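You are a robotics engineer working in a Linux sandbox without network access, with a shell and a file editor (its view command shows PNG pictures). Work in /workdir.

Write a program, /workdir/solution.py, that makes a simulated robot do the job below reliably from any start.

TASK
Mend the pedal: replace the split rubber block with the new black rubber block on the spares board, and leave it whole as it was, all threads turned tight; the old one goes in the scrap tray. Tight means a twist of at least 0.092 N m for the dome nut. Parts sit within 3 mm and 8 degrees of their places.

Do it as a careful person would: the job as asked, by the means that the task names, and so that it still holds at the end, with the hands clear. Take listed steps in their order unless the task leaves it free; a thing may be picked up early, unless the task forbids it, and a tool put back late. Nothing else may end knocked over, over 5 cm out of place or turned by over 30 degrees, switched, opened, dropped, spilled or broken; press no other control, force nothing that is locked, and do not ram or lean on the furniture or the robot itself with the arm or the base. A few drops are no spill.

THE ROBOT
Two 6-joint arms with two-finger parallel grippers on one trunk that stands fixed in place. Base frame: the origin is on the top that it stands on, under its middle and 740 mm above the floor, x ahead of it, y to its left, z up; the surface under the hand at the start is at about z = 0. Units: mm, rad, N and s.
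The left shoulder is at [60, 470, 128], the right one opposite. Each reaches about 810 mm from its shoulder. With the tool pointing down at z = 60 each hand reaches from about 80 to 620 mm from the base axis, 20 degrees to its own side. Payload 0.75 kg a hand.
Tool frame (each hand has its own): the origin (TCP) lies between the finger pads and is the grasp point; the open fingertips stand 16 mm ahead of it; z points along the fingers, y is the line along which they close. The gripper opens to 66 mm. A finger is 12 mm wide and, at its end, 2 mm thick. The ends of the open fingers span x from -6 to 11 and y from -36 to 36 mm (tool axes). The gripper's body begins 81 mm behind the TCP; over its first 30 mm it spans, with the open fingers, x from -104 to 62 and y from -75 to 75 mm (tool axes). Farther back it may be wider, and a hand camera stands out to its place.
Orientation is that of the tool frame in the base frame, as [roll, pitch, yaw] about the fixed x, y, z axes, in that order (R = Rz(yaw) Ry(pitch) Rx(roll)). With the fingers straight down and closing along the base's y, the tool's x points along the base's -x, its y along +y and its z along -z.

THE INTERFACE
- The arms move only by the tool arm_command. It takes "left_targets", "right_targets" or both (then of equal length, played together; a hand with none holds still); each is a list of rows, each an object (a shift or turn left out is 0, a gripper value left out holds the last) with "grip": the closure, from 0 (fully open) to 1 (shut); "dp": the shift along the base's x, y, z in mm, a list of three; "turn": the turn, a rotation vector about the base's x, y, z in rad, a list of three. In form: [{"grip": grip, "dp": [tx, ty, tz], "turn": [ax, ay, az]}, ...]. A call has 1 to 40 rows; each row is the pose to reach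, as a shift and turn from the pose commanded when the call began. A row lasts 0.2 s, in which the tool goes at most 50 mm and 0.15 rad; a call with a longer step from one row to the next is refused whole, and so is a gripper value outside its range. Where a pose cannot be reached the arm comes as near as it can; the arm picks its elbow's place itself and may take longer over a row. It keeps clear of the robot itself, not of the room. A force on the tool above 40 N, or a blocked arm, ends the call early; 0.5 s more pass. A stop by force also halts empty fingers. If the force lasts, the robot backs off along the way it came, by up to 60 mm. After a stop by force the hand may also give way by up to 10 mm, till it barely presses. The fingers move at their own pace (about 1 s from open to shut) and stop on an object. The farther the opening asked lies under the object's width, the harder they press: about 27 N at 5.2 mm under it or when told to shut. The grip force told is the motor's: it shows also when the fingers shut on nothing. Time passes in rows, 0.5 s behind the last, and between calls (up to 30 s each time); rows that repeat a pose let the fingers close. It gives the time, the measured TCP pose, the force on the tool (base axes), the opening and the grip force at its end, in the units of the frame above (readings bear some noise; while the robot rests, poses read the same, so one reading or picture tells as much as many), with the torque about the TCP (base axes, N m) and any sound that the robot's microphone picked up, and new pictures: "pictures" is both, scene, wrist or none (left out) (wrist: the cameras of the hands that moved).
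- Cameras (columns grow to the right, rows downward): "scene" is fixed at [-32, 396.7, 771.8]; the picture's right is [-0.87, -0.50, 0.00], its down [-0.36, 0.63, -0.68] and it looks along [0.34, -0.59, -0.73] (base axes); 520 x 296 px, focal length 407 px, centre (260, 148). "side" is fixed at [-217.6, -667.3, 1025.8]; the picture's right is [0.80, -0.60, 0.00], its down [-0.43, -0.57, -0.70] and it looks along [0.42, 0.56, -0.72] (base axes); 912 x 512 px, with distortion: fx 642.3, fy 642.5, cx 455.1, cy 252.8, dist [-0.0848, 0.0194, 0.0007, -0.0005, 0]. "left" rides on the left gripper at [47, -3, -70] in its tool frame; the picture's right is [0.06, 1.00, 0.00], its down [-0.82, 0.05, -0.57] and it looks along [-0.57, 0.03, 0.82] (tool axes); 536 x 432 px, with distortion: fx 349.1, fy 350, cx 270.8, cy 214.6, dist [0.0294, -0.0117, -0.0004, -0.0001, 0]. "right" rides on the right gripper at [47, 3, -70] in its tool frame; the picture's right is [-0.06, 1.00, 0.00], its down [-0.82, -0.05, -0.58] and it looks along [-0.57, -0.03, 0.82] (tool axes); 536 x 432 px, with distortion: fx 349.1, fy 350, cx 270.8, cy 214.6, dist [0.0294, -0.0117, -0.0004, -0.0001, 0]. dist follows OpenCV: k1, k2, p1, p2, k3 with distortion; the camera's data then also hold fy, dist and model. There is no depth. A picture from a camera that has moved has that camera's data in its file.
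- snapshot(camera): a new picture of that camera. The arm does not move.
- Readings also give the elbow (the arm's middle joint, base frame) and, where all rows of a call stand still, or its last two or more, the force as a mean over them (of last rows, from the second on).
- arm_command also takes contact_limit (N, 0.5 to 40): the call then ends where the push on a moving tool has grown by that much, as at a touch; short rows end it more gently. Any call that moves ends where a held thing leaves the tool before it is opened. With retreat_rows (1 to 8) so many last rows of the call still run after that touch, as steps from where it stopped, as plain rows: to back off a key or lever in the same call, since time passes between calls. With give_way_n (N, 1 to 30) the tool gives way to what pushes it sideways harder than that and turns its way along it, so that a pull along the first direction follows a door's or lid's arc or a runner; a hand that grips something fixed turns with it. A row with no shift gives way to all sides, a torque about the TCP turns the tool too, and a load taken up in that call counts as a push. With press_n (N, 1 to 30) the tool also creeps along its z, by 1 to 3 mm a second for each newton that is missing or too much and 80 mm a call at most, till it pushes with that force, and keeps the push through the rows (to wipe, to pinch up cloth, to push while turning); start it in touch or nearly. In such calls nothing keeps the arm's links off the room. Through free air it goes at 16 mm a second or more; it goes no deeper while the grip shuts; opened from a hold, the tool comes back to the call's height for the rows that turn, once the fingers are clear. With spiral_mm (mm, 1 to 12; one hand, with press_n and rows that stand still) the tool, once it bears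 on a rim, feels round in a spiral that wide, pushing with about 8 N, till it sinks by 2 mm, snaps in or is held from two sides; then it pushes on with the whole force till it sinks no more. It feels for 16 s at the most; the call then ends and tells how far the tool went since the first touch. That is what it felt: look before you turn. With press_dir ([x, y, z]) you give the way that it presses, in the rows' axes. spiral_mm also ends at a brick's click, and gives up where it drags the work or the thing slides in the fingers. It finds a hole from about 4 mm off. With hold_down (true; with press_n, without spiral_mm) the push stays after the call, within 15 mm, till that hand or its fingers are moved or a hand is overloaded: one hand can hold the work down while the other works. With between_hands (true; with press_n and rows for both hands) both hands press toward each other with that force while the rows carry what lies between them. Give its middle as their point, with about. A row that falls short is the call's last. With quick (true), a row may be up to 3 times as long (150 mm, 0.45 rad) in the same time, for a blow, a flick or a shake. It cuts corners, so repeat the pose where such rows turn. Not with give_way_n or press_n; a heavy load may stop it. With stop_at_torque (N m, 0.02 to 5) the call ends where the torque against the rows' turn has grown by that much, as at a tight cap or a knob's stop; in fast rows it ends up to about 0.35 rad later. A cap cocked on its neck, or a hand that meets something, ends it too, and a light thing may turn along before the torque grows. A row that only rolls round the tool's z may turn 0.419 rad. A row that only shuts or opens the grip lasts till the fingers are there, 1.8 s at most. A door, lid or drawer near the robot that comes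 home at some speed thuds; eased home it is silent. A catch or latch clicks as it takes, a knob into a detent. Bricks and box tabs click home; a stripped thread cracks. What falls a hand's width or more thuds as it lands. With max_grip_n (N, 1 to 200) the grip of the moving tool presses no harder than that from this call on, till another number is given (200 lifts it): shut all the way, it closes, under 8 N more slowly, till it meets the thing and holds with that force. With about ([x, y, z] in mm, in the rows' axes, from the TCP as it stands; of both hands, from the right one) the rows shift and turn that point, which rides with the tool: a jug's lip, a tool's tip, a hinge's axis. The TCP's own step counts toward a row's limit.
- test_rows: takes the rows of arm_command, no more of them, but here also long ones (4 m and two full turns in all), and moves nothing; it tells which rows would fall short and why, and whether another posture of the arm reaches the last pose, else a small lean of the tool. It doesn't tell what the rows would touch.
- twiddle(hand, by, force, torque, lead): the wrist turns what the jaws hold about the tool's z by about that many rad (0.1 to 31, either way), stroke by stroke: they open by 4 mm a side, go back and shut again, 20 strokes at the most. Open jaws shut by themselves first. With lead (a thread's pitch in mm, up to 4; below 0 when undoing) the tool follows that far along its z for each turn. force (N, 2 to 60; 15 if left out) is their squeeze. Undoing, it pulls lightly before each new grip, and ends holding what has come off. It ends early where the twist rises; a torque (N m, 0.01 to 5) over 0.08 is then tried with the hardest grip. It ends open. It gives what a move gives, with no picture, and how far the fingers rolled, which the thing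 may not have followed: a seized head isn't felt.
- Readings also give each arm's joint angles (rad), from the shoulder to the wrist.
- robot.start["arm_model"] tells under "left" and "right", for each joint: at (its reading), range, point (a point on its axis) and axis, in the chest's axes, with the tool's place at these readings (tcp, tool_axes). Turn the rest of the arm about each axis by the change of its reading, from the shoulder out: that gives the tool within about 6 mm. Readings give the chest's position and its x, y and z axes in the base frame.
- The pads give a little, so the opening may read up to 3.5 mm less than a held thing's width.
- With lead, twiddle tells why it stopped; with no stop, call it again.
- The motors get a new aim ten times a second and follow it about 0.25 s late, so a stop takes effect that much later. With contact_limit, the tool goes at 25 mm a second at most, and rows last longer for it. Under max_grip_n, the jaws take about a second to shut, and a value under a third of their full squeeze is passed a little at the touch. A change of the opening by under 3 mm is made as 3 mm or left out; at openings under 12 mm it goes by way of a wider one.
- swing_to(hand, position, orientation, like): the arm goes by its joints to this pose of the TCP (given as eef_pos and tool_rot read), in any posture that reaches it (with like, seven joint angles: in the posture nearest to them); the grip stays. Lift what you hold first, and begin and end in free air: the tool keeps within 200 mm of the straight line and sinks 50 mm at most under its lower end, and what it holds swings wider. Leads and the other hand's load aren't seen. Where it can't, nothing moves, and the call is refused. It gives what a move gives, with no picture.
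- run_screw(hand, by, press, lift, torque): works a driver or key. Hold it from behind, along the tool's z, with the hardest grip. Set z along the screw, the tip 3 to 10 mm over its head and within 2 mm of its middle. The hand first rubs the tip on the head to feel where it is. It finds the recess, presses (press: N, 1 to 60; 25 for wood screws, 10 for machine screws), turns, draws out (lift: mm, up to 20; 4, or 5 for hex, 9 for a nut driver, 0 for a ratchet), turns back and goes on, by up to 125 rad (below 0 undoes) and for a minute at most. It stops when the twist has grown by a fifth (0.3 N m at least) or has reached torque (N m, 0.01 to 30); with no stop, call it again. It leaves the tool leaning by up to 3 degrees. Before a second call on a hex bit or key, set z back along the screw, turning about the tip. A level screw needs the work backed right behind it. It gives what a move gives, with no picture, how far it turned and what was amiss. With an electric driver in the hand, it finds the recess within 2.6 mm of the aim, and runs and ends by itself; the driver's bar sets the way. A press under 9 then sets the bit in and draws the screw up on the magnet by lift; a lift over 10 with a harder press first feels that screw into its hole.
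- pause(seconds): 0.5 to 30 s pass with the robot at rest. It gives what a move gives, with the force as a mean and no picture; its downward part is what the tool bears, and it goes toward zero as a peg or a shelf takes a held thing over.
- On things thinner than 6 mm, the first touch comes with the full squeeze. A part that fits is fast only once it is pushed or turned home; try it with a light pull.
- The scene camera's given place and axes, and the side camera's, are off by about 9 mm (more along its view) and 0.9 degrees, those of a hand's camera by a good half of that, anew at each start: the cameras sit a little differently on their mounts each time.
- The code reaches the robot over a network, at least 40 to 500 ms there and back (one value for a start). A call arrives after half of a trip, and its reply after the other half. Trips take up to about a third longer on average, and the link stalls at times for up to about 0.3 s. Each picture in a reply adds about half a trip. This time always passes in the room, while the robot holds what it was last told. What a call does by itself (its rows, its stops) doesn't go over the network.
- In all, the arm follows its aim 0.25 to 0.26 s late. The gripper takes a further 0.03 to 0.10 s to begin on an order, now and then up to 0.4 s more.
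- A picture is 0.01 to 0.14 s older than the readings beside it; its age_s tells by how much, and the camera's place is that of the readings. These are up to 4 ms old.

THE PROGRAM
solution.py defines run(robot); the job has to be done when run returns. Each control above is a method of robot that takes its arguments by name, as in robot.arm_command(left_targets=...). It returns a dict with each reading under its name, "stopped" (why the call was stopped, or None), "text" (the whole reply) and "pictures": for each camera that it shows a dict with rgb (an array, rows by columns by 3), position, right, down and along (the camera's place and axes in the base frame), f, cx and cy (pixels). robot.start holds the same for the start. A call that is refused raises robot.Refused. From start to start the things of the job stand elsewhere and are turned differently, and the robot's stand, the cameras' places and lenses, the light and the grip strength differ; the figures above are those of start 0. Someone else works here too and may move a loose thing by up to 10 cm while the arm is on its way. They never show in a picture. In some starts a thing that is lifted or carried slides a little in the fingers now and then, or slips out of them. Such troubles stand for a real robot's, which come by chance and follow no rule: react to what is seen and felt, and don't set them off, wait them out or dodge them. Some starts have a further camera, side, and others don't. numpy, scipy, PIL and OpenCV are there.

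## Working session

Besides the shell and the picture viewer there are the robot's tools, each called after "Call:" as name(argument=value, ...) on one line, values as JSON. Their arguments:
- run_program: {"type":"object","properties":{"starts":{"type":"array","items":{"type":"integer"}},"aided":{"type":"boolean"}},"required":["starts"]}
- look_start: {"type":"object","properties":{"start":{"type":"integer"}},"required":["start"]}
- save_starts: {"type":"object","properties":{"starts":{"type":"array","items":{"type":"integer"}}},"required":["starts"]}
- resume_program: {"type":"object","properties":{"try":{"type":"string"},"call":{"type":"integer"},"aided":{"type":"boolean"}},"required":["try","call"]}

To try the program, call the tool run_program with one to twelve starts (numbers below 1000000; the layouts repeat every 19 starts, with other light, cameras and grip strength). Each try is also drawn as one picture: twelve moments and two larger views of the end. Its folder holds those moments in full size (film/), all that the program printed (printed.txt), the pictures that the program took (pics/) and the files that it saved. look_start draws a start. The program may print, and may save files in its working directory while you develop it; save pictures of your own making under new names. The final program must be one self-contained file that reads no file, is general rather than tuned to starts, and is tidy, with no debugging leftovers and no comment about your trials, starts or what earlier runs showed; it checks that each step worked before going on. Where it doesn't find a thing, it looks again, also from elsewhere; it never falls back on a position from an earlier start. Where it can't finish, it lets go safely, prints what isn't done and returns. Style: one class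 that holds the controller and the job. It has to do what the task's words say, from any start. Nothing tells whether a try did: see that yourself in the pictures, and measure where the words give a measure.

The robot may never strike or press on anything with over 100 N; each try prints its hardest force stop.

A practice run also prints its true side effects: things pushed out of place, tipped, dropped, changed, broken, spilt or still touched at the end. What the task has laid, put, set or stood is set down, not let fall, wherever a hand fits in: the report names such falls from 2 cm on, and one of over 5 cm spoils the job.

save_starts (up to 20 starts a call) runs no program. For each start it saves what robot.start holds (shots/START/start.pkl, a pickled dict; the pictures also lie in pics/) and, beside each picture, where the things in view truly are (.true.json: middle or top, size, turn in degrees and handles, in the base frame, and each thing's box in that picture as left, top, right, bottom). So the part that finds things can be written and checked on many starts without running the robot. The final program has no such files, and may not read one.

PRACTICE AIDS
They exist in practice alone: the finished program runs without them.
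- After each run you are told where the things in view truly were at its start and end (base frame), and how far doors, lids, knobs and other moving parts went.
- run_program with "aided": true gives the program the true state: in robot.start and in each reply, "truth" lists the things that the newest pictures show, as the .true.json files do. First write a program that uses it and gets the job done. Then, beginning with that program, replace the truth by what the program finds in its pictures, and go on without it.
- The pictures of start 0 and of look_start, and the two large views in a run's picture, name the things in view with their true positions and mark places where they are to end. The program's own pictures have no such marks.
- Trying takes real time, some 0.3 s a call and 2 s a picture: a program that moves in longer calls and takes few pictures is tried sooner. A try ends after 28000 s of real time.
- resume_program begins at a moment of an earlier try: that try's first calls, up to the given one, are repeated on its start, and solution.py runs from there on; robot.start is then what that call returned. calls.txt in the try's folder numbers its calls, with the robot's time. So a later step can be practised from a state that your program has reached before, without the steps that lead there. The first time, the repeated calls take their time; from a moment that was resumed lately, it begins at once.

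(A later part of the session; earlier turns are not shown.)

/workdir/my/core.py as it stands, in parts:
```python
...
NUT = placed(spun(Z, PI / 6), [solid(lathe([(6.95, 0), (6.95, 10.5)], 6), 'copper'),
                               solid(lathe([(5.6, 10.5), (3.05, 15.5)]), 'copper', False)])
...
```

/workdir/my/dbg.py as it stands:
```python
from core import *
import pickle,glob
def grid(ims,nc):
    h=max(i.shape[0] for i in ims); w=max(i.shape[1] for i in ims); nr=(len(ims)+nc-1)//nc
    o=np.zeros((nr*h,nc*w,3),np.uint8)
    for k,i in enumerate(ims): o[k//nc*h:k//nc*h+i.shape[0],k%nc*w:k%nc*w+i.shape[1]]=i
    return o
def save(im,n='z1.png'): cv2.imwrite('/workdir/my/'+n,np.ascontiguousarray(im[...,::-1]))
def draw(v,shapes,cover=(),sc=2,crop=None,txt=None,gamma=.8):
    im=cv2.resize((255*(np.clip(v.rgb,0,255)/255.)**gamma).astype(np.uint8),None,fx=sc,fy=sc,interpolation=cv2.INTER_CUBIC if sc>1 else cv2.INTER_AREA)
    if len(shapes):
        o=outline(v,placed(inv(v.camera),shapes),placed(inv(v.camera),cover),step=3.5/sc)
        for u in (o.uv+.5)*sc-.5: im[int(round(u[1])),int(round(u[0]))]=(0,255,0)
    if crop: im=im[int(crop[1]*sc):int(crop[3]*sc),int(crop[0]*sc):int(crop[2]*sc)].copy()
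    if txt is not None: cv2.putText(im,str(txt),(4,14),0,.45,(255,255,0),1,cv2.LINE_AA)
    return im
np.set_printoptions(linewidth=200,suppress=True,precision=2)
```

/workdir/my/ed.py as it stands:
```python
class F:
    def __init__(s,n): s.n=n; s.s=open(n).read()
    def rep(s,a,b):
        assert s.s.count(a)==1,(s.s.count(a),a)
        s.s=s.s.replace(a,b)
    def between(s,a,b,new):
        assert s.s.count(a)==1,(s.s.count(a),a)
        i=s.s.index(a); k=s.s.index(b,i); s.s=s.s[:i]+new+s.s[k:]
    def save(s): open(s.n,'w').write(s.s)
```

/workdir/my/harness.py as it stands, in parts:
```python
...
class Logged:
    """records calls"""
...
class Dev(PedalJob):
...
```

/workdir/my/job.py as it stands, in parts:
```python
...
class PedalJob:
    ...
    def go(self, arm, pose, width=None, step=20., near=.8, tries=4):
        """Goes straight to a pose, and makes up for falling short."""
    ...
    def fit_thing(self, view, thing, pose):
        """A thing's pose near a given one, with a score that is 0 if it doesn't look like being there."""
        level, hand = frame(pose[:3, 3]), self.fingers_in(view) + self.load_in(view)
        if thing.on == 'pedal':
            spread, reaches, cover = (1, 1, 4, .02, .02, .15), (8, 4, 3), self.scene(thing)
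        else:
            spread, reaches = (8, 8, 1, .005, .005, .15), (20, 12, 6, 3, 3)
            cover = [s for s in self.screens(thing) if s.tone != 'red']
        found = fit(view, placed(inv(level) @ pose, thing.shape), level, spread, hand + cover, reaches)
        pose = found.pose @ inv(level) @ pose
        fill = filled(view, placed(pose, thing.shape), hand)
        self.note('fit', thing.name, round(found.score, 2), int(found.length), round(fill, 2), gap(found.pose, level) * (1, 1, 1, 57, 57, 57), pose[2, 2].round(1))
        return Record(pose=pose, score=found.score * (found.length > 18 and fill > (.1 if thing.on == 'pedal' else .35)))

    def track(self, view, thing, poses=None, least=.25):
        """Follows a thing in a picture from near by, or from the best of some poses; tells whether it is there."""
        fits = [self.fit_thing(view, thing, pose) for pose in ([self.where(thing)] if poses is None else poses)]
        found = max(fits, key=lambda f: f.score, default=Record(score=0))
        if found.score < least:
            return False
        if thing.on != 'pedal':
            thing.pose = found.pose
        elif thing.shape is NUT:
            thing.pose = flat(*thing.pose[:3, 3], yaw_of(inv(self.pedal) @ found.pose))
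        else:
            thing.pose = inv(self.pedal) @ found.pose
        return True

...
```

```bash
cd /workdir/my; sed -n 470,535p ../runs/028_start27/log.txt | cut -c1-150 | grep -v "^    go"
```

```text
#262 arm l r1  t 542.5 p [265.7, 153.7, 40.5] F [0.4, -2.4, -1.5] Tz 0.02 w 40.0 g 0.0 q6 0.62 
#263 arm l r1  t 543.4 p [265.5, 156.3, 40.7] F [0.3, -0.1, -1.3] Tz 0.0 w 40.0 g 0.1 q6 0.625 
#264 arm l r1  t 544.3 p [264.8, 153.2, 39.8] F [0.6, 0.4, 1.1] Tz 0.0 w 40.0 g 0.0 q6 0.642 
#265 snapshot {'camera': 'left'}
    fit new block 0.29 141 1.0 [ 0.41 -0.45  0.31  0.07 -0.   -0.21] 0.0
#266 arm l r1  t 546.1 p [264.4, 153.7, 39.5] F [-1.4, 1.8, 0.8] Tz -0.01 w 23.9 g 27.4 q6 0.639 
#267 arm l r5  t 547.8 p [265.3, 154.5, 63.9] F [0.3, 0.6, -1.7] Tz -0.02 w 23.9 g 27.2 q6 0.595 
    relay
#268 arm l r31  t 554.9 p [168.1, -51.7, 43.9] F [0.3, -0.4, 1.3] Tz -0.01 w 23.9 g 27.1 q6 -1.197 
#269 arm l r1  t 555.8 p [164.2, -52.3, 40.6] F [1.2, -4.0, -1.2] Tz -0.01 w 23.9 g 27.2 q6 -1.215 
#270 arm l r1  t 556.7 p [165.5, -51.8, 44.0] F [-1.1, 0.7, -2.1] Tz -0.02 w 23.9 g 27.2 q6 -1.201 
#271 snapshot {'camera': 'left'}
    truth new block arm [172.0, -44.0, 52.0] yaw 128.0 tilt 1 err [11.9 15.  19.8]
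    load 0.29 129 [-0.07  1.06  1.03 -0.02 -0.13  1.26]
    hover [ 0.53  0.01 14.28  0.05 -0.11 -0.86]
#272 arm l r2  t 558.2 p [166.3, -54.0, 37.2] F [0.2, -0.8, 1.6] Tz -0.03 w 23.9 g 26.9 q6 -1.196 
#273 arm l r1  t 559.1 p [164.0, -51.8, 29.4] F [1.0, -0.7, 0.9] Tz -0.01 w 23.9 g 27.3 q6 -1.197 
#274 arm l r1  t 560.0 p [164.3, -51.1, 28.6] F [-1.9, 2.1, 0.6] Tz 0.03 w 23.9 g 26.9 q6 -1.197 
#275 arm l r1  t 560.9 p [165.3, -50.5, 28.9] F [-1.1, 2.9, -0.6] Tz 0.04 w 23.9 g 27.7 q6 -1.199 
#276 snapshot {'camera': 'left'}
    truth new block arm [172.0, -43.0, 37.0] yaw 129.0 tilt 0 err [11.7 15.7 20.9]
    load 0.34 129 [ 0.11  0.03 -0.48 -0.11  0.65  0.26]
    hover [ 0.39  1.28 -0.33  0.64 -0.61 -0.42]
#277 arm l r4  t 562.8 p [165.6, -52.7, 24.5] F [-0.2, 1.8, 5.3] Tz -0.05 w 23.2 g 27.2 q6 -1.21 
    lower [ 0.8  -1.11  3.31 -0.32 -0.12  0.11] [-0.2, 1.8, 5.3]
#278 arm l r1  t 563.7 p [164.9, -52.1, 21.4] F [0.9, -1.7, 0.2] Tz 0.06 w 40.3 g 0.0 q6 -1.215 
#279 arm l r5  t 565.4 p [171.7, -44.5, 52.9] F [0.2, -0.2, -1.8] Tz 0.02 w 40.3 g 0.2 q6 -1.201 
#280 snapshot {'camera': 'left'}
    OFF new block table [172.0, -45.0, 33.0] yaw 131.0 tilt 0 err [11.2 16.1 20.7]
    fit new block 0.28 118 1.0 [ 0.99  0.56  0.96  0.06 -0.05  2.08] -0.0
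    grasp new block right [ 0.   -0.87  0.  ] [-2.48  0.   24.67]
#281 arm l r35  t 576.2 p [295.9, 395.3, 302.4] F [1.9, -0.1, 0.7] Tz 0.03 w 40.3 g 0.1 q6 -0.023 
#282 arm r r40  t 585.0 p [159.3, -114.7, 135.7] F [-0.2, 0.6, 1.8] Tz -0.09 w 40.5 g 0.0 q6 -1.67 
#283 arm r r7  t 587.2 p [130.9, -104.4, 54.0] F [0.3, 0.6, 1.9] Tz -0.08 w 40.5 g 0.1 q6 -1.361 
#284 arm r r1  t 588.1 p [130.8, -104.4, 56.8] F [-0.1, 3.5, -0.6] Tz -0.04 w 40.5 g 0.0 q6 -1.328 
#285 snapshot {'camera': 'right'}
    fit new block 0.1 90 0.29 [-2.97  2.72 -0.1  -0.   -0.01 -0.49] 0.0
    TROUBLE the new block is not where it was
#286 pause {'seconds': 0.5}
#287 arm l r1  t 590.7 p [294.9, 395.9, 302.0] F [0.2, -0.7, -0.2] Tz -0.03 w 46.3 g 0.1 q6 -0.023 
#288 swi l r0  t 591.6 p [294.3, 396.0, 302.0] F [-0.1, -0.3, 1.5] Tz 0.04 w 46.3 g 0.1 q6 -0.023 
#289 arm r r1  t 593.0 p [130.7, -105.3, 57.1] F [-0.4, 0.0, -0.5] Tz -0.1 w 46.3 g 0.0 q6 -1.328 
#290 arm r r23  t 598.4 p [130.8, -109.9, 231.3] F [1.2, 0.1, -1.7] Tz 0.06 w 46.3 g 0.1 q6 -2.061 
#291 swi r r0  t 599.3 p [130.5, -110.0, 231.4] F [0.1, 0.0, 0.0] Tz 0.04 w 46.3 g 0.1 q6 -2.059 
#292 arm r r40  t 608.3 p [287.4, -402.6, 293.4] F [-0.7, 1.6, -2.9] Tz 0.0 w 46.3 g 0.0 q6 -0.061 
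#293 arm r r3  t 609.6 p [286.1, -408.8, 295.2] F [-1.4, -0.4, -2.8] Tz 0.06 w 46.3 g 0.1 q6 -0.007 
#294 arm l r22  t 615.0 p [300.8, 75.7, 242.6] F [-1.5, 0.7, -1.0] Tz 0.06 w 65.9 g 0.0 q6 -0.047 
#295 snapshot {'camera': 'left'}
#296 arm l r22  t 621.2 p [294.2, 395.1, 301.3] F [2.1, -0.6, 1.1] Tz -0.01 w 65.9 g 0.1 q6 -0.012 
#297 arm r r24  t 627.1 p [146.5, -110.2, 134.2] F [0.1, 0.7, 0.1] Tz 0.05 w 65.9 g 0.1 q6 0.347 
#298 snapshot {'camera': 'right'}
    match 0.88 1.03 [174.74 -44.07  33.  ] 1.0
    fit new block 0.75 69 0.89 [ 0.23  0.96 -0.89  0.18  0.08 -1.94] 1.0
    grasp new block right [ 0.  -0.2  0. ] [-1.23  0.   24.08]
#299 arm r r9  t 630.8 p [171.1, -58.9, 101.3] F [0.3, 0.1, 2.0] Tz -0.02 w 40.0 g 0.0 q6 0.686 
```

```bash
cd /workdir/my; cat > /tmp/e.py <<'E'
from ed import F
f=F('job.py')
f.rep("""        return Record(pose=pose, score=found.score * (found.length > 18 and fill > (.1 if thing.on == 'pedal' else .35)))
""","""        coloured = thing.on == 'pedal' or fill > (.2 if thing is self.plate else .35)
        return Record(pose=pose, score=found.score * (found.length > 18 and coloured))
""")
f.rep("def track(self, view, thing, poses=None, least=.25):","def track(self, view, thing, poses=None, least=None):")
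f.rep("        if found.score < least:\n","        if found.score < (least or (.24 if thing.shape is NUT else .34)):\n")
f.save()
E
PYTHONPATH=. python /tmp/e.py
cat > /workdir/solution.py <<'E'
import sys; sys.path.insert(0,'/workdir/my')
from harness import *
def run(robot):
    go(Dev(Logged(robot)))
E
```

```text
(no output)
```

Call:
run_program(starts=[36,27,44,2,16,8,12,17,19,20], aided=true)

```text
start 36: the program ran to its end; ended at 867 s after 488 calls; force stops 0; side effects: none; picture: runs/031_start36/film.png
truly, at the start (base frame, mm): pedal holder middle [348.0, 9.0, 67.0], turned -79.0 degrees; black rubber block middle [342.0, 43.0, 88.0], turned -79.0 degrees; black rubber block middle [282.0, 145.0, 45.0], turned 86.0 degrees; pedal end plate middle [348.0, 9.0, 126.0], turned -79.0 degrees; dome nut middle [342.0, 43.0, 132.0], turned -79.0 degrees; dome nut middle [354.0, -24.0, 132.0], turned -79.0 degrees; split rubber block middle [354.0, -24.0, 88.0], turned -79.0 degrees; scrap tray top [263.0, -171.0, 4.0], turned -104.0 degrees; spares board middle [282.0, 221.0, 16.0], turned -97.0 degrees; scrap tray middle [263.0, -171.0, 15.0], turned -104.0 degrees; pedal leaflet middle [554.0, -2.0, 133.0], turned -91.0 degrees; folded orange t-shirt middle [359.0, 457.0, 31.0], turned -89.0 degrees; folded blue shorts middle [361.0, -460.0, 24.0], turned -89.0 degrees
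truly, at the end (base frame, mm): pedal holder middle [348.0, 9.0, 67.0], turned -79.0 degrees; black rubber block middle [342.0, 43.0, 88.0], turned -80.0 degrees; black rubber block middle [354.0, -25.0, 88.0], turned -170.0 degrees; pedal end plate middle [348.0, 9.0, 126.0], turned -79.0 degrees; dome nut middle [341.0, 43.0, 132.0], turned 108.0 degrees; dome nut middle [354.0, -24.0, 132.0], turned 155.0 degrees; split rubber block middle [263.0, -170.0, 37.0], turned -59.0 degrees; scrap tray top [263.0, -171.0, 4.0], turned -104.0 degrees; folded orange t-shirt middle [359.0, 457.0, 31.0], turned -89.0 degrees; folded blue shorts middle [361.0, -460.0, 24.0], turned -89.0 degrees; folded blue shorts middle [367.0, -454.0, 8.0], turned -91.0 degrees; folded orange t-shirt middle [368.0, 462.0, 10.0], turned -91.0 degrees; spares board middle [282.0, 221.0, 16.0], turned -97.0 degrees; scrap tray middle [263.0, -171.0, 15.0], turned -104.0 degrees; blue shorts middle [622.0, 417.0, 34.0], its own corners (two of the hem, then the upper outer ends) [[573.0, 425.0, 1.0], [580.0, 306.0, 1.0], [687.0, 295.0, 4.0], [713.0, 443.0, 3.0]], the middle of its top edge [642.0, 338.0, 1.0], 18% lying open; orange t-shirt middle [634.0, -355.0, 35.0], its own corners (two of the hem, then the upper outer ends) [[553.0, -350.0, 2.0], [629.0, -332.0, 1.0], [650.0, -453.0, 1.0], [573.0, -282.0, 3.0]], the middle of its top edge [726.0, -407.0, 2.0], 17% lying open
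The second dome nut is tight at about 0.19 N m.
The first dome nut is tight at about 0.24 N m.
The pedal is mended.

start 27: the program ran to its end; ended at 1164 s after 629 calls; force stops 0; side effects: none; picture: runs/031_start27/film.png
truly, at the start (base frame, mm): pedal holder middle [341.0, 18.0, 67.0], turned -91.0 degrees; black rubber block middle [342.0, 52.0, 88.0], turned -91.0 degrees; black rubber block middle [266.0, 161.0, 45.0], turned -133.0 degrees; pedal end plate middle [341.0, 18.0, 126.0], turned -91.0 degrees; dome nut middle [342.0, 52.0, 132.0], turned -91.0 degrees; dome nut middle [340.0, -16.0, 132.0], turned -91.0 degrees; split rubber block middle [340.0, -16.0, 88.0], turned -91.0 degrees; scrap tray top [253.0, -176.0, 4.0], turned -105.0 degrees; scrap tray middle [253.0, -176.0, 15.0], turned -105.0 degrees; spares board middle [264.0, 209.0, 16.0], turned -87.0 degrees; pedal leaflet middle [530.0, 22.0, 133.0], turned -94.0 degrees; folded orange t-shirt middle [359.0, 457.0, 31.0], turned -89.0 degrees; folded blue shorts middle [361.0, -460.0, 24.0], turned -89.0 degrees; folded orange t-shirt middle [368.0, 462.0, 10.0], turned -91.0 degrees; folded blue shorts middle [367.0, -454.0, 8.0], turned -91.0 degrees
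truly, at the end (base frame, mm): pedal holder middle [341.0, 19.0, 67.0], turned -90.0 degrees; black rubber block middle [341.0, 52.0, 88.0], turned -88.0 degrees; black rubber block middle [341.0, -16.0, 88.0], turned 90.0 degrees; pedal end plate middle [340.0, 18.0, 126.0], turned -90.0 degrees; dome nut middle [341.0, 53.0, 132.0], turned 90.0 degrees; dome nut middle [340.0, -15.0, 132.0], turned -104.0 degrees; split rubber block middle [251.0, -170.0, 37.0], turned -59.0 degrees; scrap tray top [253.0, -176.0, 4.0], turned -105.0 degrees; folded orange t-shirt middle [359.0, 457.0, 31.0], turned -89.0 degrees; folded blue shorts middle [361.0, -460.0, 24.0], turned -89.0 degrees; folded orange t-shirt middle [368.0, 462.0, 10.0], turned -91.0 degrees; folded blue shorts middle [367.0, -454.0, 8.0], turned -91.0 degrees; spares board middle [264.0, 209.0, 16.0], turned -87.0 degrees; scrap tray middle [253.0, -176.0, 15.0], turned -105.0 degrees; blue shorts middle [622.0, 417.0, 34.0], its own corners (two of the hem, then the upper outer ends) [[573.0, 425.0, 1.0], [580.0, 306.0, 1.0], [687.0, 295.0, 4.0], [713.0, 443.0, 3.0]], the middle of its top edge [642.0, 338.0, 1.0], 18% lying open; orange t-shirt middle [634.0, -355.0, 35.0], its own corners (two of the hem, then the upper outer ends) [[553.0, -350.0, 2.0], [629.0, -332.0, 1.0], [650.0, -453.0, 1.0], [573.0, -282.0, 3.0]], the middle of its top edge [726.0, -407.0, 2.0], 17% lying open
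Trouble: the end plate is not where it was.
The second dome nut is tight at about 0.17 N m.
The first dome nut is tight at about 0.25 N m.
The pedal is mended.

start 44: the program ran to its end; ended at 984 s after 510 calls; force stops 0; side effects: none; picture: runs/031_start44/film.png
truly, at the start (base frame, mm): pedal holder middle [216.0, 8.0, 67.0], turned -81.0 degrees; black rubber block middle [211.0, 42.0, 88.0], turned -81.0 degrees; black rubber block middle [276.0, 128.0, 45.0], turned 3.0 degrees; pedal end plate middle [216.0, 8.0, 126.0], turned -81.0 degrees; dome nut middle [211.0, 42.0, 132.0], turned -81.0 degrees; dome nut middle [221.0, -25.0, 132.0], turned -81.0 degrees; split rubber block middle [221.0, -25.0, 88.0], turned -81.0 degrees; scrap tray top [252.0, -182.0, 4.0], turned -79.0 degrees; spares board middle [258.0, 212.0, 16.0], turned -99.0 degrees; scrap tray middle [252.0, -182.0, 15.0], turned -79.0 degrees; pedal leaflet middle [552.0, 41.0, 133.0], turned -93.0 degrees; folded orange t-shirt middle [360.0, 457.0, 31.0], turned -89.0 degrees; folded orange t-shirt middle [368.0, 462.0, 10.0], turned -91.0 degrees
truly, at the end (base frame, mm): pedal holder middle [216.0, 8.0, 67.0], turned -81.0 degrees; black rubber block middle [211.0, 42.0, 88.0], turned -81.0 degrees; black rubber block middle [221.0, -25.0, 88.0], turned 8.0 degrees; pedal end plate middle [215.0, 9.0, 126.0], turned -81.0 degrees; dome nut middle [211.0, 42.0, 132.0], turned 86.0 degrees; dome nut middle [222.0, -25.0, 132.0], turned 87.0 degrees; split rubber block middle [253.0, -180.0, 37.0], turned 146.0 degrees; scrap tray top [252.0, -182.0, 4.0], turned -79.0 degrees; folded orange t-shirt middle [360.0, 457.0, 31.0], turned -89.0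 degrees; folded blue shorts middle [361.0, -460.0, 24.0], turned -89.0 degrees; folded orange t-shirt middle [368.0, 462.0, 10.0], turned -91.0 degrees; folded blue shorts middle [367.0, -454.0, 8.0], turned -91.0 degrees; spares board middle [258.0, 212.0, 16.0], turned -99.0 degrees; scrap tray middle [252.0, -182.0, 15.0], turned -79.0 degrees; blue shorts middle [622.0, 416.0, 34.0], its own corners (two of the hem, then the upper outer ends) [[573.0, 425.0, 1.0], [580.0, 306.0, 1.0], [688.0, 294.0, 4.0], [714.0, 443.0, 3.0]], the middle of its top edge [642.0, 338.0, 1.0], 18% lying open; orange t-shirt middle [634.0, -355.0, 35.0], its own corners (two of the hem, then the upper outer ends) [[553.0, -350.0, 2.0], [629.0, -332.0, 1.0], [650.0, -453.0, 1.0], [573.0, -282.0, 3.0]], the middle of its top edge [726.0, -407.0, 2.0], 17% lying open
The second dome nut is tight at about 0.22 N m.
The first dome nut is tight at about 0.21 N m.
The pedal is mended.

start 2: the program ran to its end; ended at 1047 s after 570 calls; force stops 0; side effects: none; picture: runs/031_start2/film.png
truly, at the start (base frame, mm): pedal holder middle [347.0, -36.0, 67.0], turned -113.0 degrees; black rubber block middle [360.0, -5.0, 88.0], turned -113.0 degrees; black rubber block middle [226.0, 148.0, 45.0], turned 156.0 degrees; pedal end plate middle [347.0, -36.0, 126.0], turned -113.0 degrees; dome nut middle [360.0, -5.0, 132.0], turned -113.0 degrees; dome nut middle [334.0, -67.0, 132.0], turned -113.0 degrees; split rubber block middle [334.0, -67.0, 88.0], turned -113.0 degrees; scrap tray top [257.0, -227.0, 4.0], turned -101.0 degrees; spares board middle [260.0, 159.0, 16.0], turned -95.0 degrees; scrap tray middle [257.0, -227.0, 15.0], turned -101.0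 degrees; pedal leaflet middle [550.0, -23.0, 133.0], turned -90.0 degrees; folded orange t-shirt middle [360.0, 407.0, 31.0], turned -89.0 degrees; folded orange t-shirt middle [368.0, 412.0, 10.0], turned -91.0 degrees
truly, at the end (base frame, mm): pedal holder middle [347.0, -36.0, 67.0], turned -113.0 degrees; black rubber block middle [360.0, -4.0, 88.0], turned -110.0 degrees; black rubber block middle [333.0, -67.0, 88.0], turned 156.0 degrees; pedal end plate middle [347.0, -35.0, 126.0], turned -114.0 degrees; dome nut middle [360.0, -4.0, 132.0], turned -28.0 degrees; dome nut middle [334.0, -67.0, 132.0], turned -75.0 degrees; split rubber block middle [256.0, -225.0, 37.0], turned 123.0 degrees; scrap tray top [257.0, -227.0, 4.0], turned -101.0 degrees; folded orange t-shirt middle [360.0, 407.0, 31.0], turned -89.0 degrees; folded blue shorts middle [361.0, -510.0, 24.0], turned -89.0 degrees; folded blue shorts middle [367.0, -504.0, 8.0], turned -91.0 degrees; scrap tray middle [257.0, -227.0, 15.0], turned -101.0 degrees; spares board middle [260.0, 159.0, 16.0], turned -95.0 degrees; blue shorts middle [622.0, 366.0, 34.0], its own corners (two of the hem, then the upper outer ends) [[573.0, 375.0, 1.0], [580.0, 256.0, 1.0], [688.0, 244.0, 4.0], [714.0, 393.0, 3.0]], the middle of its top edge [642.0, 288.0, 1.0], 18% lying open; orange t-shirt middle [634.0, -405.0, 35.0], its own corners (two of the hem, then the upper outer ends) [[553.0, -400.0, 2.0], [629.0, -382.0, 1.0], [650.0, -503.0, 1.0], [573.0, -332.0, 3.0]], the middle of its top edge [726.0, -457.0, 2.0], 17% lying open
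The second dome nut is tight at about 0.25 N m.
The first dome nut is tight at about 0.25 N m.
The pedal is mended.

start 16: the program ran to its end; ended at 1057 s after 486 calls; force stops 0; side effects: none; picture: runs/031_start16/film.png
truly, at the start (base frame, mm): pedal holder middle [139.0, 115.0, 67.0], turned -120.0 degrees; black rubber block middle [157.0, 144.0, 88.0], turned -120.0 degrees; black rubber block middle [322.0, 344.0, 33.0], turned -40.0 degrees; pedal end plate middle [139.0, 115.0, 126.0], turned -120.0 degrees; dome nut middle [157.0, 144.0, 132.0], turned -120.0 degrees; dome nut middle [122.0, 85.0, 132.0], turned -120.0 degrees; split rubber block middle [122.0, 85.0, 88.0], turned -120.0 degrees; scrap tray top [196.0, -78.0, 4.0], turned -78.0 degrees; folded orange t-shirt middle [310.0, 557.0, 31.0], turned -89.0 degrees; folded orange t-shirt middle [318.0, 562.0, 10.0], turned -91.0 degrees; folded blue shorts middle [311.0, -360.0, 24.0], turned -89.0 degrees; folded blue shorts middle [317.0, -354.0, 8.0], turned -91.0 degrees; spares board middle [220.0, 308.0, 16.0], turned -90.0 degrees; blue shorts middle [572.0, 516.0, 34.0], its own corners (two of the hem, then the upper outer ends) [[523.0, 525.0, 1.0], [530.0, 406.0, 1.0], [638.0, 394.0, 4.0], [664.0, 543.0, 3.0]], the middle of its top edge [592.0, 438.0, 1.0], 18% lying open; pedal leaflet middle [479.0, 105.0, 133.0], turned -84.0 degrees
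truly, at the end (base frame, mm): pedal holder middle [139.0, 115.0, 67.0], turned -121.0 degrees; black rubber block middle [156.0, 144.0, 88.0], turned -121.0 degrees; black rubber block middle [121.0, 86.0, 88.0], turned -122.0 degrees; pedal end plate middle [140.0, 115.0, 126.0], turned -121.0 degrees; dome nut middle [156.0, 144.0, 132.0], turned 169.0 degrees; dome nut middle [121.0, 86.0, 132.0], turned -66.0 degrees; split rubber block middle [193.0, -79.0, 37.0], turned 12.0 degrees; scrap tray top [196.0, -78.0, 4.0], turned -78.0 degrees; folded blue shorts middle [311.0, -360.0, 24.0], turned -89.0 degrees; folded blue shorts middle [317.0, -354.0, 8.0], turned -91.0 degrees; folded orange t-shirt middle [310.0, 557.0, 31.0], turned -89.0 degrees; spares board middle [220.0, 308.0, 16.0], turned -90.0 degrees; folded orange t-shirt middle [318.0, 562.0, 10.0], turned -91.0 degrees; blue shorts middle [572.0, 516.0, 34.0], its own corners (two of the hem, then the upper outer ends) [[523.0, 525.0, 1.0], [530.0, 406.0, 1.0], [638.0, 394.0, 4.0], [664.0, 543.0, 3.0]], the middle of its top edge [592.0, 438.0, 1.0], 18% lying open; orange t-shirt middle [584.0, -255.0, 35.0], its own corners (two of the hem, then the upper outer ends) [[503.0, -250.0, 2.0], [579.0, -232.0, 1.0], [600.0, -353.0, 1.0], [523.0, -182.0, 3.0]], the middle of its top edge [676.0, -307.0, 2.0], 17% lying open; pedal leaflet middle [479.0, 105.0, 133.0], turned -84.0 degrees
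The second dome nut is tight at about 0.20 N m.
The first dome nut is tight at about 0.24 N m.
The pedal is mended.

start 8: the program ran to its end; ended at 1119 s after 541 calls; force stops 1, the hardest at 42 N; side effects: none; picture: runs/031_start8/film.png
truly, at the start (base frame, mm): pedal holder middle [341.0, 18.0, 67.0], turned -91.0 degrees; black rubber block middle [342.0, 52.0, 88.0], turned -91.0 degrees; black rubber block middle [266.0, 161.0, 45.0], turned -133.0 degrees; pedal end plate middle [341.0, 18.0, 126.0], turned -91.0 degrees; dome nut middle [342.0, 52.0, 132.0], turned -91.0 degrees; dome nut middle [340.0, -16.0, 132.0], turned -91.0 degrees; split rubber block middle [340.0, -16.0, 88.0], turned -91.0 degrees; scrap tray top [253.0, -176.0, 4.0], turned -105.0 degrees; spares board middle [264.0, 209.0, 16.0], turned -87.0 degrees; scrap tray middle [253.0, -176.0, 15.0], turned -105.0 degrees; pedal leaflet middle [530.0, 22.0, 133.0], turned -94.0 degrees; folded orange t-shirt middle [359.0, 457.0, 31.0], turned -89.0 degrees; folded orange t-shirt middle [368.0, 462.0, 10.0], turned -91.0 degrees
truly, at the end (base frame, mm): pedal holder middle [341.0, 18.0, 67.0], turned -91.0 degrees; black rubber block middle [342.0, 52.0, 88.0], turned -91.0 degrees; black rubber block middle [340.0, -16.0, 88.0], turned -91.0 degrees; pedal end plate middle [341.0, 19.0, 126.0], turned -91.0 degrees; dome nut middle [342.0, 52.0, 132.0], turned 155.0 degrees; dome nut middle [341.0, -16.0, 132.0], turned -27.0 degrees; split rubber block middle [254.0, -177.0, 37.0], turned 120.0 degrees; scrap tray top [253.0, -176.0, 4.0], turned -105.0 degrees; folded orange t-shirt middle [359.0, 457.0, 31.0], turned -89.0 degrees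; folded blue shorts middle [361.0, -460.0, 24.0], turned -89.0 degrees; folded orange t-shirt middle [368.0, 462.0, 10.0], turned -91.0 degrees; folded blue shorts middle [367.0, -454.0, 8.0], turned -91.0 degrees; spares board middle [264.0, 209.0, 16.0], turned -87.0 degrees; scrap tray middle [253.0, -176.0, 15.0], turned -105.0 degrees; blue shorts middle [622.0, 417.0, 34.0], its own corners (two of the hem, then the upper outer ends) [[573.0, 425.0, 1.0], [580.0, 306.0, 1.0], [687.0, 295.0, 4.0], [713.0, 443.0, 3.0]], the middle of its top edge [642.0, 338.0, 1.0], 18% lying open; orange t-shirt middle [634.0, -355.0, 35.0], its own corners (two of the hem, then the upper outer ends) [[553.0, -350.0, 2.0], [629.0, -332.0, 1.0], [650.0, -453.0, 1.0], [573.0, -282.0, 3.0]], the middle of its top edge [726.0, -407.0, 2.0], 17% lying open
Trouble: the left arm was stopped: stopped in row 4 (left hand): the force on the tool passed its limit at 42 N (the readings are from after the stop); the commanded pose is now the measured one.
The second dome nut is tight at about 0.16 N m.
The first dome nut is tight at about 0.19 N m.
The pedal is mended.

start 12: the program ran to its end; ended at 895 s after 528 calls; force stops 0; side effects: none; picture: runs/031_start12/film.png
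truly, at the start (base frame, mm): pedal holder middle [334.0, 29.0, 67.0], turned -84.0 degrees; black rubber block middle [330.0, 63.0, 88.0], turned -84.0 degrees; black rubber block middle [213.0, -25.0, 33.0], turned -57.0 degrees; pedal end plate middle [334.0, 29.0, 126.0], turned -84.0 degrees; dome nut middle [330.0, 63.0, 132.0], turned -84.0 degrees; dome nut middle [338.0, -5.0, 132.0], turned -84.0 degrees; split rubber block middle [338.0, -5.0, 88.0], turned -84.0 degrees; scrap tray top [267.0, -164.0, 4.0], turned -108.0 degrees; scrap tray middle [267.0, -164.0, 15.0], turned -108.0 degrees; spares board middle [271.0, 228.0, 16.0], turned -91.0 degrees; pedal leaflet middle [538.0, 46.0, 133.0], turned -92.0 degrees; folded blue shorts middle [361.0, -460.0, 24.0], turned -89.0 degrees; folded blue shorts middle [367.0, -454.0, 8.0], turned -91.0 degrees
truly, at the end (base frame, mm): pedal holder middle [334.0, 29.0, 67.0], turned -84.0 degrees; black rubber block middle [331.0, 64.0, 88.0], turned -80.0 degrees; black rubber block middle [338.0, -4.0, 88.0], turned 97.0 degrees; pedal end plate middle [334.0, 30.0, 126.0], turned -82.0 degrees; dome nut middle [330.0, 63.0, 132.0], turned 157.0 degrees; dome nut middle [338.0, -5.0, 132.0], turned 137.0 degrees; split rubber block middle [267.0, -162.0, 37.0], turned -63.0 degrees; scrap tray top [267.0, -164.0, 4.0], turned -108.0 degrees; folded blue shorts middle [361.0, -460.0, 24.0], turned -89.0 degrees; folded orange t-shirt middle [359.0, 457.0, 31.0], turned -89.0 degrees; folded blue shorts middle [367.0, -454.0, 8.0], turned -91.0 degrees; folded orange t-shirt middle [368.0, 462.0, 10.0], turned -91.0 degrees; spares board middle [271.0, 228.0, 16.0], turned -91.0 degrees; scrap tray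 middle [267.0, -164.0, 15.0], turned -108.0 degrees; blue shorts middle [622.0, 417.0, 34.0], its own corners (two of the hem, then the upper outer ends) [[573.0, 425.0, 1.0], [580.0, 306.0, 1.0], [687.0, 295.0, 4.0], [713.0, 443.0, 3.0]], the middle of its top edge [642.0, 338.0, 1.0], 18% lying open; orange t-shirt middle [634.0, -355.0, 35.0], its own corners (two of the hem, then the upper outer ends) [[553.0, -350.0, 2.0], [629.0, -332.0, 1.0], [650.0, -453.0, 1.0], [573.0, -282.0, 3.0]], the middle of its top edge [726.0, -407.0, 2.0], 17% lying open
The second dome nut is tight at about 0.21 N m.
The first dome nut is tight at about 0.26 N m.
The pedal is mended.

start 17: the program ran to its end; ended at 1028 s after 599 calls; force stops 0; side effects: none; picture: runs/031_start17/film.png
truly, at the start (base frame, mm): pedal holder middle [348.0, 9.0, 67.0], turned -79.0 degrees; black rubber block middle [342.0, 43.0, 88.0], turned -79.0 degrees; black rubber block middle [282.0, 145.0, 45.0], turned 86.0 degrees; pedal end plate middle [348.0, 9.0, 126.0], turned -79.0 degrees; dome nut middle [342.0, 43.0, 132.0], turned -79.0 degrees; dome nut middle [354.0, -24.0, 132.0], turned -79.0 degrees; split rubber block middle [354.0, -24.0, 88.0], turned -79.0 degrees; scrap tray top [263.0, -171.0, 4.0], turned -104.0 degrees; spares board middle [282.0, 221.0, 16.0], turned -97.0 degrees; scrap tray middle [263.0, -171.0, 15.0], turned -104.0 degrees; pedal leaflet middle [554.0, -2.0, 133.0], turned -91.0 degrees; folded blue shorts middle [361.0, -460.0, 24.0], turned -89.0 degrees; folded orange t-shirt middle [359.0, 457.0, 31.0], turned -89.0 degrees
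truly, at the end (base frame, mm): pedal holder middle [348.0, 9.0, 67.0], turned -80.0 degrees; black rubber block middle [342.0, 42.0, 88.0], turned -78.0 degrees; black rubber block middle [355.0, -24.0, 88.0], turned -169.0 degrees; pedal end plate middle [347.0, 9.0, 126.0], turned -80.0 degrees; dome nut middle [342.0, 42.0, 132.0], turned -128.0 degrees; dome nut middle [354.0, -25.0, 132.0], turned 149.0 degrees; split rubber block middle [263.0, -169.0, 37.0], turned 166.0 degrees; scrap tray top [263.0, -171.0, 4.0], turned -104.0 degrees; folded orange t-shirt middle [359.0, 457.0, 31.0], turned -89.0 degrees; folded blue shorts middle [361.0, -460.0, 24.0], turned -89.0 degrees; folded orange t-shirt middle [368.0, 462.0, 10.0], turned -91.0 degrees; folded blue shorts middle [367.0, -454.0, 8.0], turned -91.0 degrees; spares board middle [282.0, 221.0, 16.0], turned -97.0 degrees; scrap tray middle [263.0, -171.0, 15.0], turned -104.0 degrees; blue shorts middle [622.0, 417.0, 34.0], its own corners (two of the hem, then the upper outer ends) [[573.0, 425.0, 1.0], [580.0, 306.0, 1.0], [687.0, 295.0, 4.0], [713.0, 443.0, 3.0]], the middle of its top edge [642.0, 338.0, 1.0], 18% lying open; orange t-shirt middle [634.0, -355.0, 35.0], its own corners (two of the hem, then the upper outer ends) [[553.0, -350.0, 2.0], [629.0, -332.0, 1.0], [650.0, -453.0, 1.0], [573.0, -282.0, 3.0]], the middle of its top edge [726.0, -407.0, 2.0], 17% lying open
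The second dome nut is tight at about 0.25 N m.
The first dome nut is tight at about 0.18 N m.
The pedal is mended.

start 19: the program ran to its end; ended at 907 s after 513 calls; force stops 0; side effects: none; picture: runs/031_start19/film.png
truly, at the start (base frame, mm): pedal holder middle [328.0, 15.0, 67.0], turned -75.0 degrees; black rubber block middle [319.0, 48.0, 88.0], turned -75.0 degrees; black rubber block middle [365.0, 123.0, 33.0], turned -129.0 degrees; pedal end plate middle [328.0, 15.0, 126.0], turned -75.0 degrees; dome nut middle [319.0, 48.0, 132.0], turned -75.0 degrees; dome nut middle [337.0, -18.0, 132.0], turned -75.0 degrees; split rubber block middle [337.0, -18.0, 88.0], turned -75.0 degrees; scrap tray top [281.0, -192.0, 4.0], turned -92.0 degrees; spares board middle [252.0, 207.0, 16.0], turned -88.0 degrees; scrap tray middle [281.0, -192.0, 15.0], turned -92.0 degrees; pedal leaflet middle [537.0, -6.0, 133.0], turned -87.0 degrees; folded orange t-shirt middle [360.0, 457.0, 31.0], turned -89.0 degrees; folded orange t-shirt middle [368.0, 462.0, 10.0], turned -91.0 degrees; folded blue shorts middle [361.0, -460.0, 24.0], turned -89.0 degrees
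truly, at the end (base frame, mm): pedal holder middle [328.0, 15.0, 67.0], turned -75.0 degrees; black rubber block middle [319.0, 48.0, 88.0], turned -76.0 degrees; black rubber block middle [337.0, -18.0, 88.0], turned -74.0 degrees; pedal end plate middle [328.0, 14.0, 126.0], turned -74.0 degrees; dome nut middle [319.0, 48.0, 132.0], turned -5.0 degrees; dome nut middle [337.0, -18.0, 132.0], turned 139.0 degrees; split rubber block middle [281.0, -191.0, 37.0], turned 134.0 degrees; scrap tray top [281.0, -192.0, 4.0], turned -92.0 degrees; folded orange t-shirt middle [360.0, 457.0, 31.0], turned -89.0 degrees; folded blue shorts middle [361.0, -460.0, 24.0], turned -89.0 degrees; folded blue shorts middle [367.0, -454.0, 8.0], turned -91.0 degrees; folded orange t-shirt middle [368.0, 462.0, 10.0], turned -91.0 degrees; spares board middle [252.0, 207.0, 16.0], turned -88.0 degrees; scrap tray middle [281.0, -192.0, 15.0], turned -92.0 degrees; blue shorts middle [622.0, 416.0, 34.0], its own corners (two of the hem, then the upper outer ends) [[573.0, 425.0, 1.0], [580.0, 306.0, 1.0], [688.0, 294.0, 4.0], [714.0, 443.0, 3.0]], the middle of its top edge [642.0, 338.0, 1.0], 18% lying open; orange t-shirt middle [634.0, -355.0, 35.0], its own corners (two of the hem, then the upper outer ends) [[553.0, -350.0, 2.0], [629.0, -332.0, 1.0], [650.0, -453.0, 1.0], [573.0, -282.0, 3.0]], the middle of its top edge [726.0, -407.0, 2.0], 17% lying open
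The second dome nut is tight at about 0.17 N m.
The first dome nut is tight at about 0.16 N m.
The pedal is mended.

start 20: the program ran to its end; ended at 837 s after 481 calls; force stops 0; side effects: none; picture: runs/031_start20/film.png
truly, at the start (base frame, mm): pedal holder middle [182.0, 14.0, 67.0], turned -64.0 degrees; black rubber block middle [167.0, 45.0, 88.0], turned -64.0 degrees; black rubber block middle [385.0, 148.0, 33.0], turned -15.0 degrees; pedal end plate middle [182.0, 14.0, 126.0], turned -64.0 degrees; dome nut middle [167.0, 45.0, 132.0], turned -64.0 degrees; dome nut middle [197.0, -16.0, 132.0], turned -64.0 degrees; split rubber block middle [197.0, -16.0, 88.0], turned -64.0 degrees; scrap tray top [272.0, -174.0, 4.0], turned -100.0 degrees; spares board middle [277.0, 220.0, 16.0], turned -85.0 degrees; scrap tray middle [272.0, -174.0, 15.0], turned -100.0 degrees; pedal leaflet middle [534.0, 38.0, 133.0], turned -93.0 degrees; folded orange t-shirt middle [360.0, 457.0, 31.0], turned -89.0 degrees; folded orange t-shirt middle [368.0, 462.0, 10.0], turned -91.0 degrees
truly, at the end (base frame, mm): pedal holder middle [182.0, 14.0, 67.0], turned -64.0 degrees; black rubber block middle [167.0, 45.0, 88.0], turned -65.0 degrees; black rubber block middle [197.0, -16.0, 88.0], turned -65.0 degrees; pedal end plate middle [182.0, 13.0, 126.0], turned -64.0 degrees; dome nut middle [167.0, 45.0, 132.0], turned -118.0 degrees; dome nut middle [197.0, -16.0, 132.0], turned -57.0 degrees; split rubber block middle [272.0, -172.0, 37.0], turned 125.0 degrees; scrap tray top [272.0, -174.0, 4.0], turned -100.0 degrees; folded orange t-shirt middle [360.0, 457.0, 31.0], turned -89.0 degrees; folded blue shorts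 middle [361.0, -460.0, 24.0], turned -89.0 degrees; folded orange t-shirt middle [368.0, 462.0, 10.0], turned -91.0 degrees; folded blue shorts middle [367.0, -454.0, 8.0], turned -91.0 degrees; spares board middle [277.0, 220.0, 16.0], turned -85.0 degrees; scrap tray middle [272.0, -174.0, 15.0], turned -100.0 degrees; blue shorts middle [622.0, 416.0, 34.0], its own corners (two of the hem, then the upper outer ends) [[573.0, 425.0, 1.0], [580.0, 306.0, 1.0], [688.0, 294.0, 4.0], [714.0, 443.0, 3.0]], the middle of its top edge [642.0, 338.0, 1.0], 18% lying open; orange t-shirt middle [634.0, -355.0, 35.0], its own corners (two of the hem, then the upper outer ends) [[553.0, -350.0, 2.0], [629.0, -332.0, 1.0], [650.0, -453.0, 1.0], [573.0, -282.0, 3.0]], the middle of its top edge [726.0, -407.0, 2.0], 17% lying open
The second dome nut is tight at about 0.17 N m.
The first dome nut is tight at about 0.25 N m.
The pedal is mended.
```

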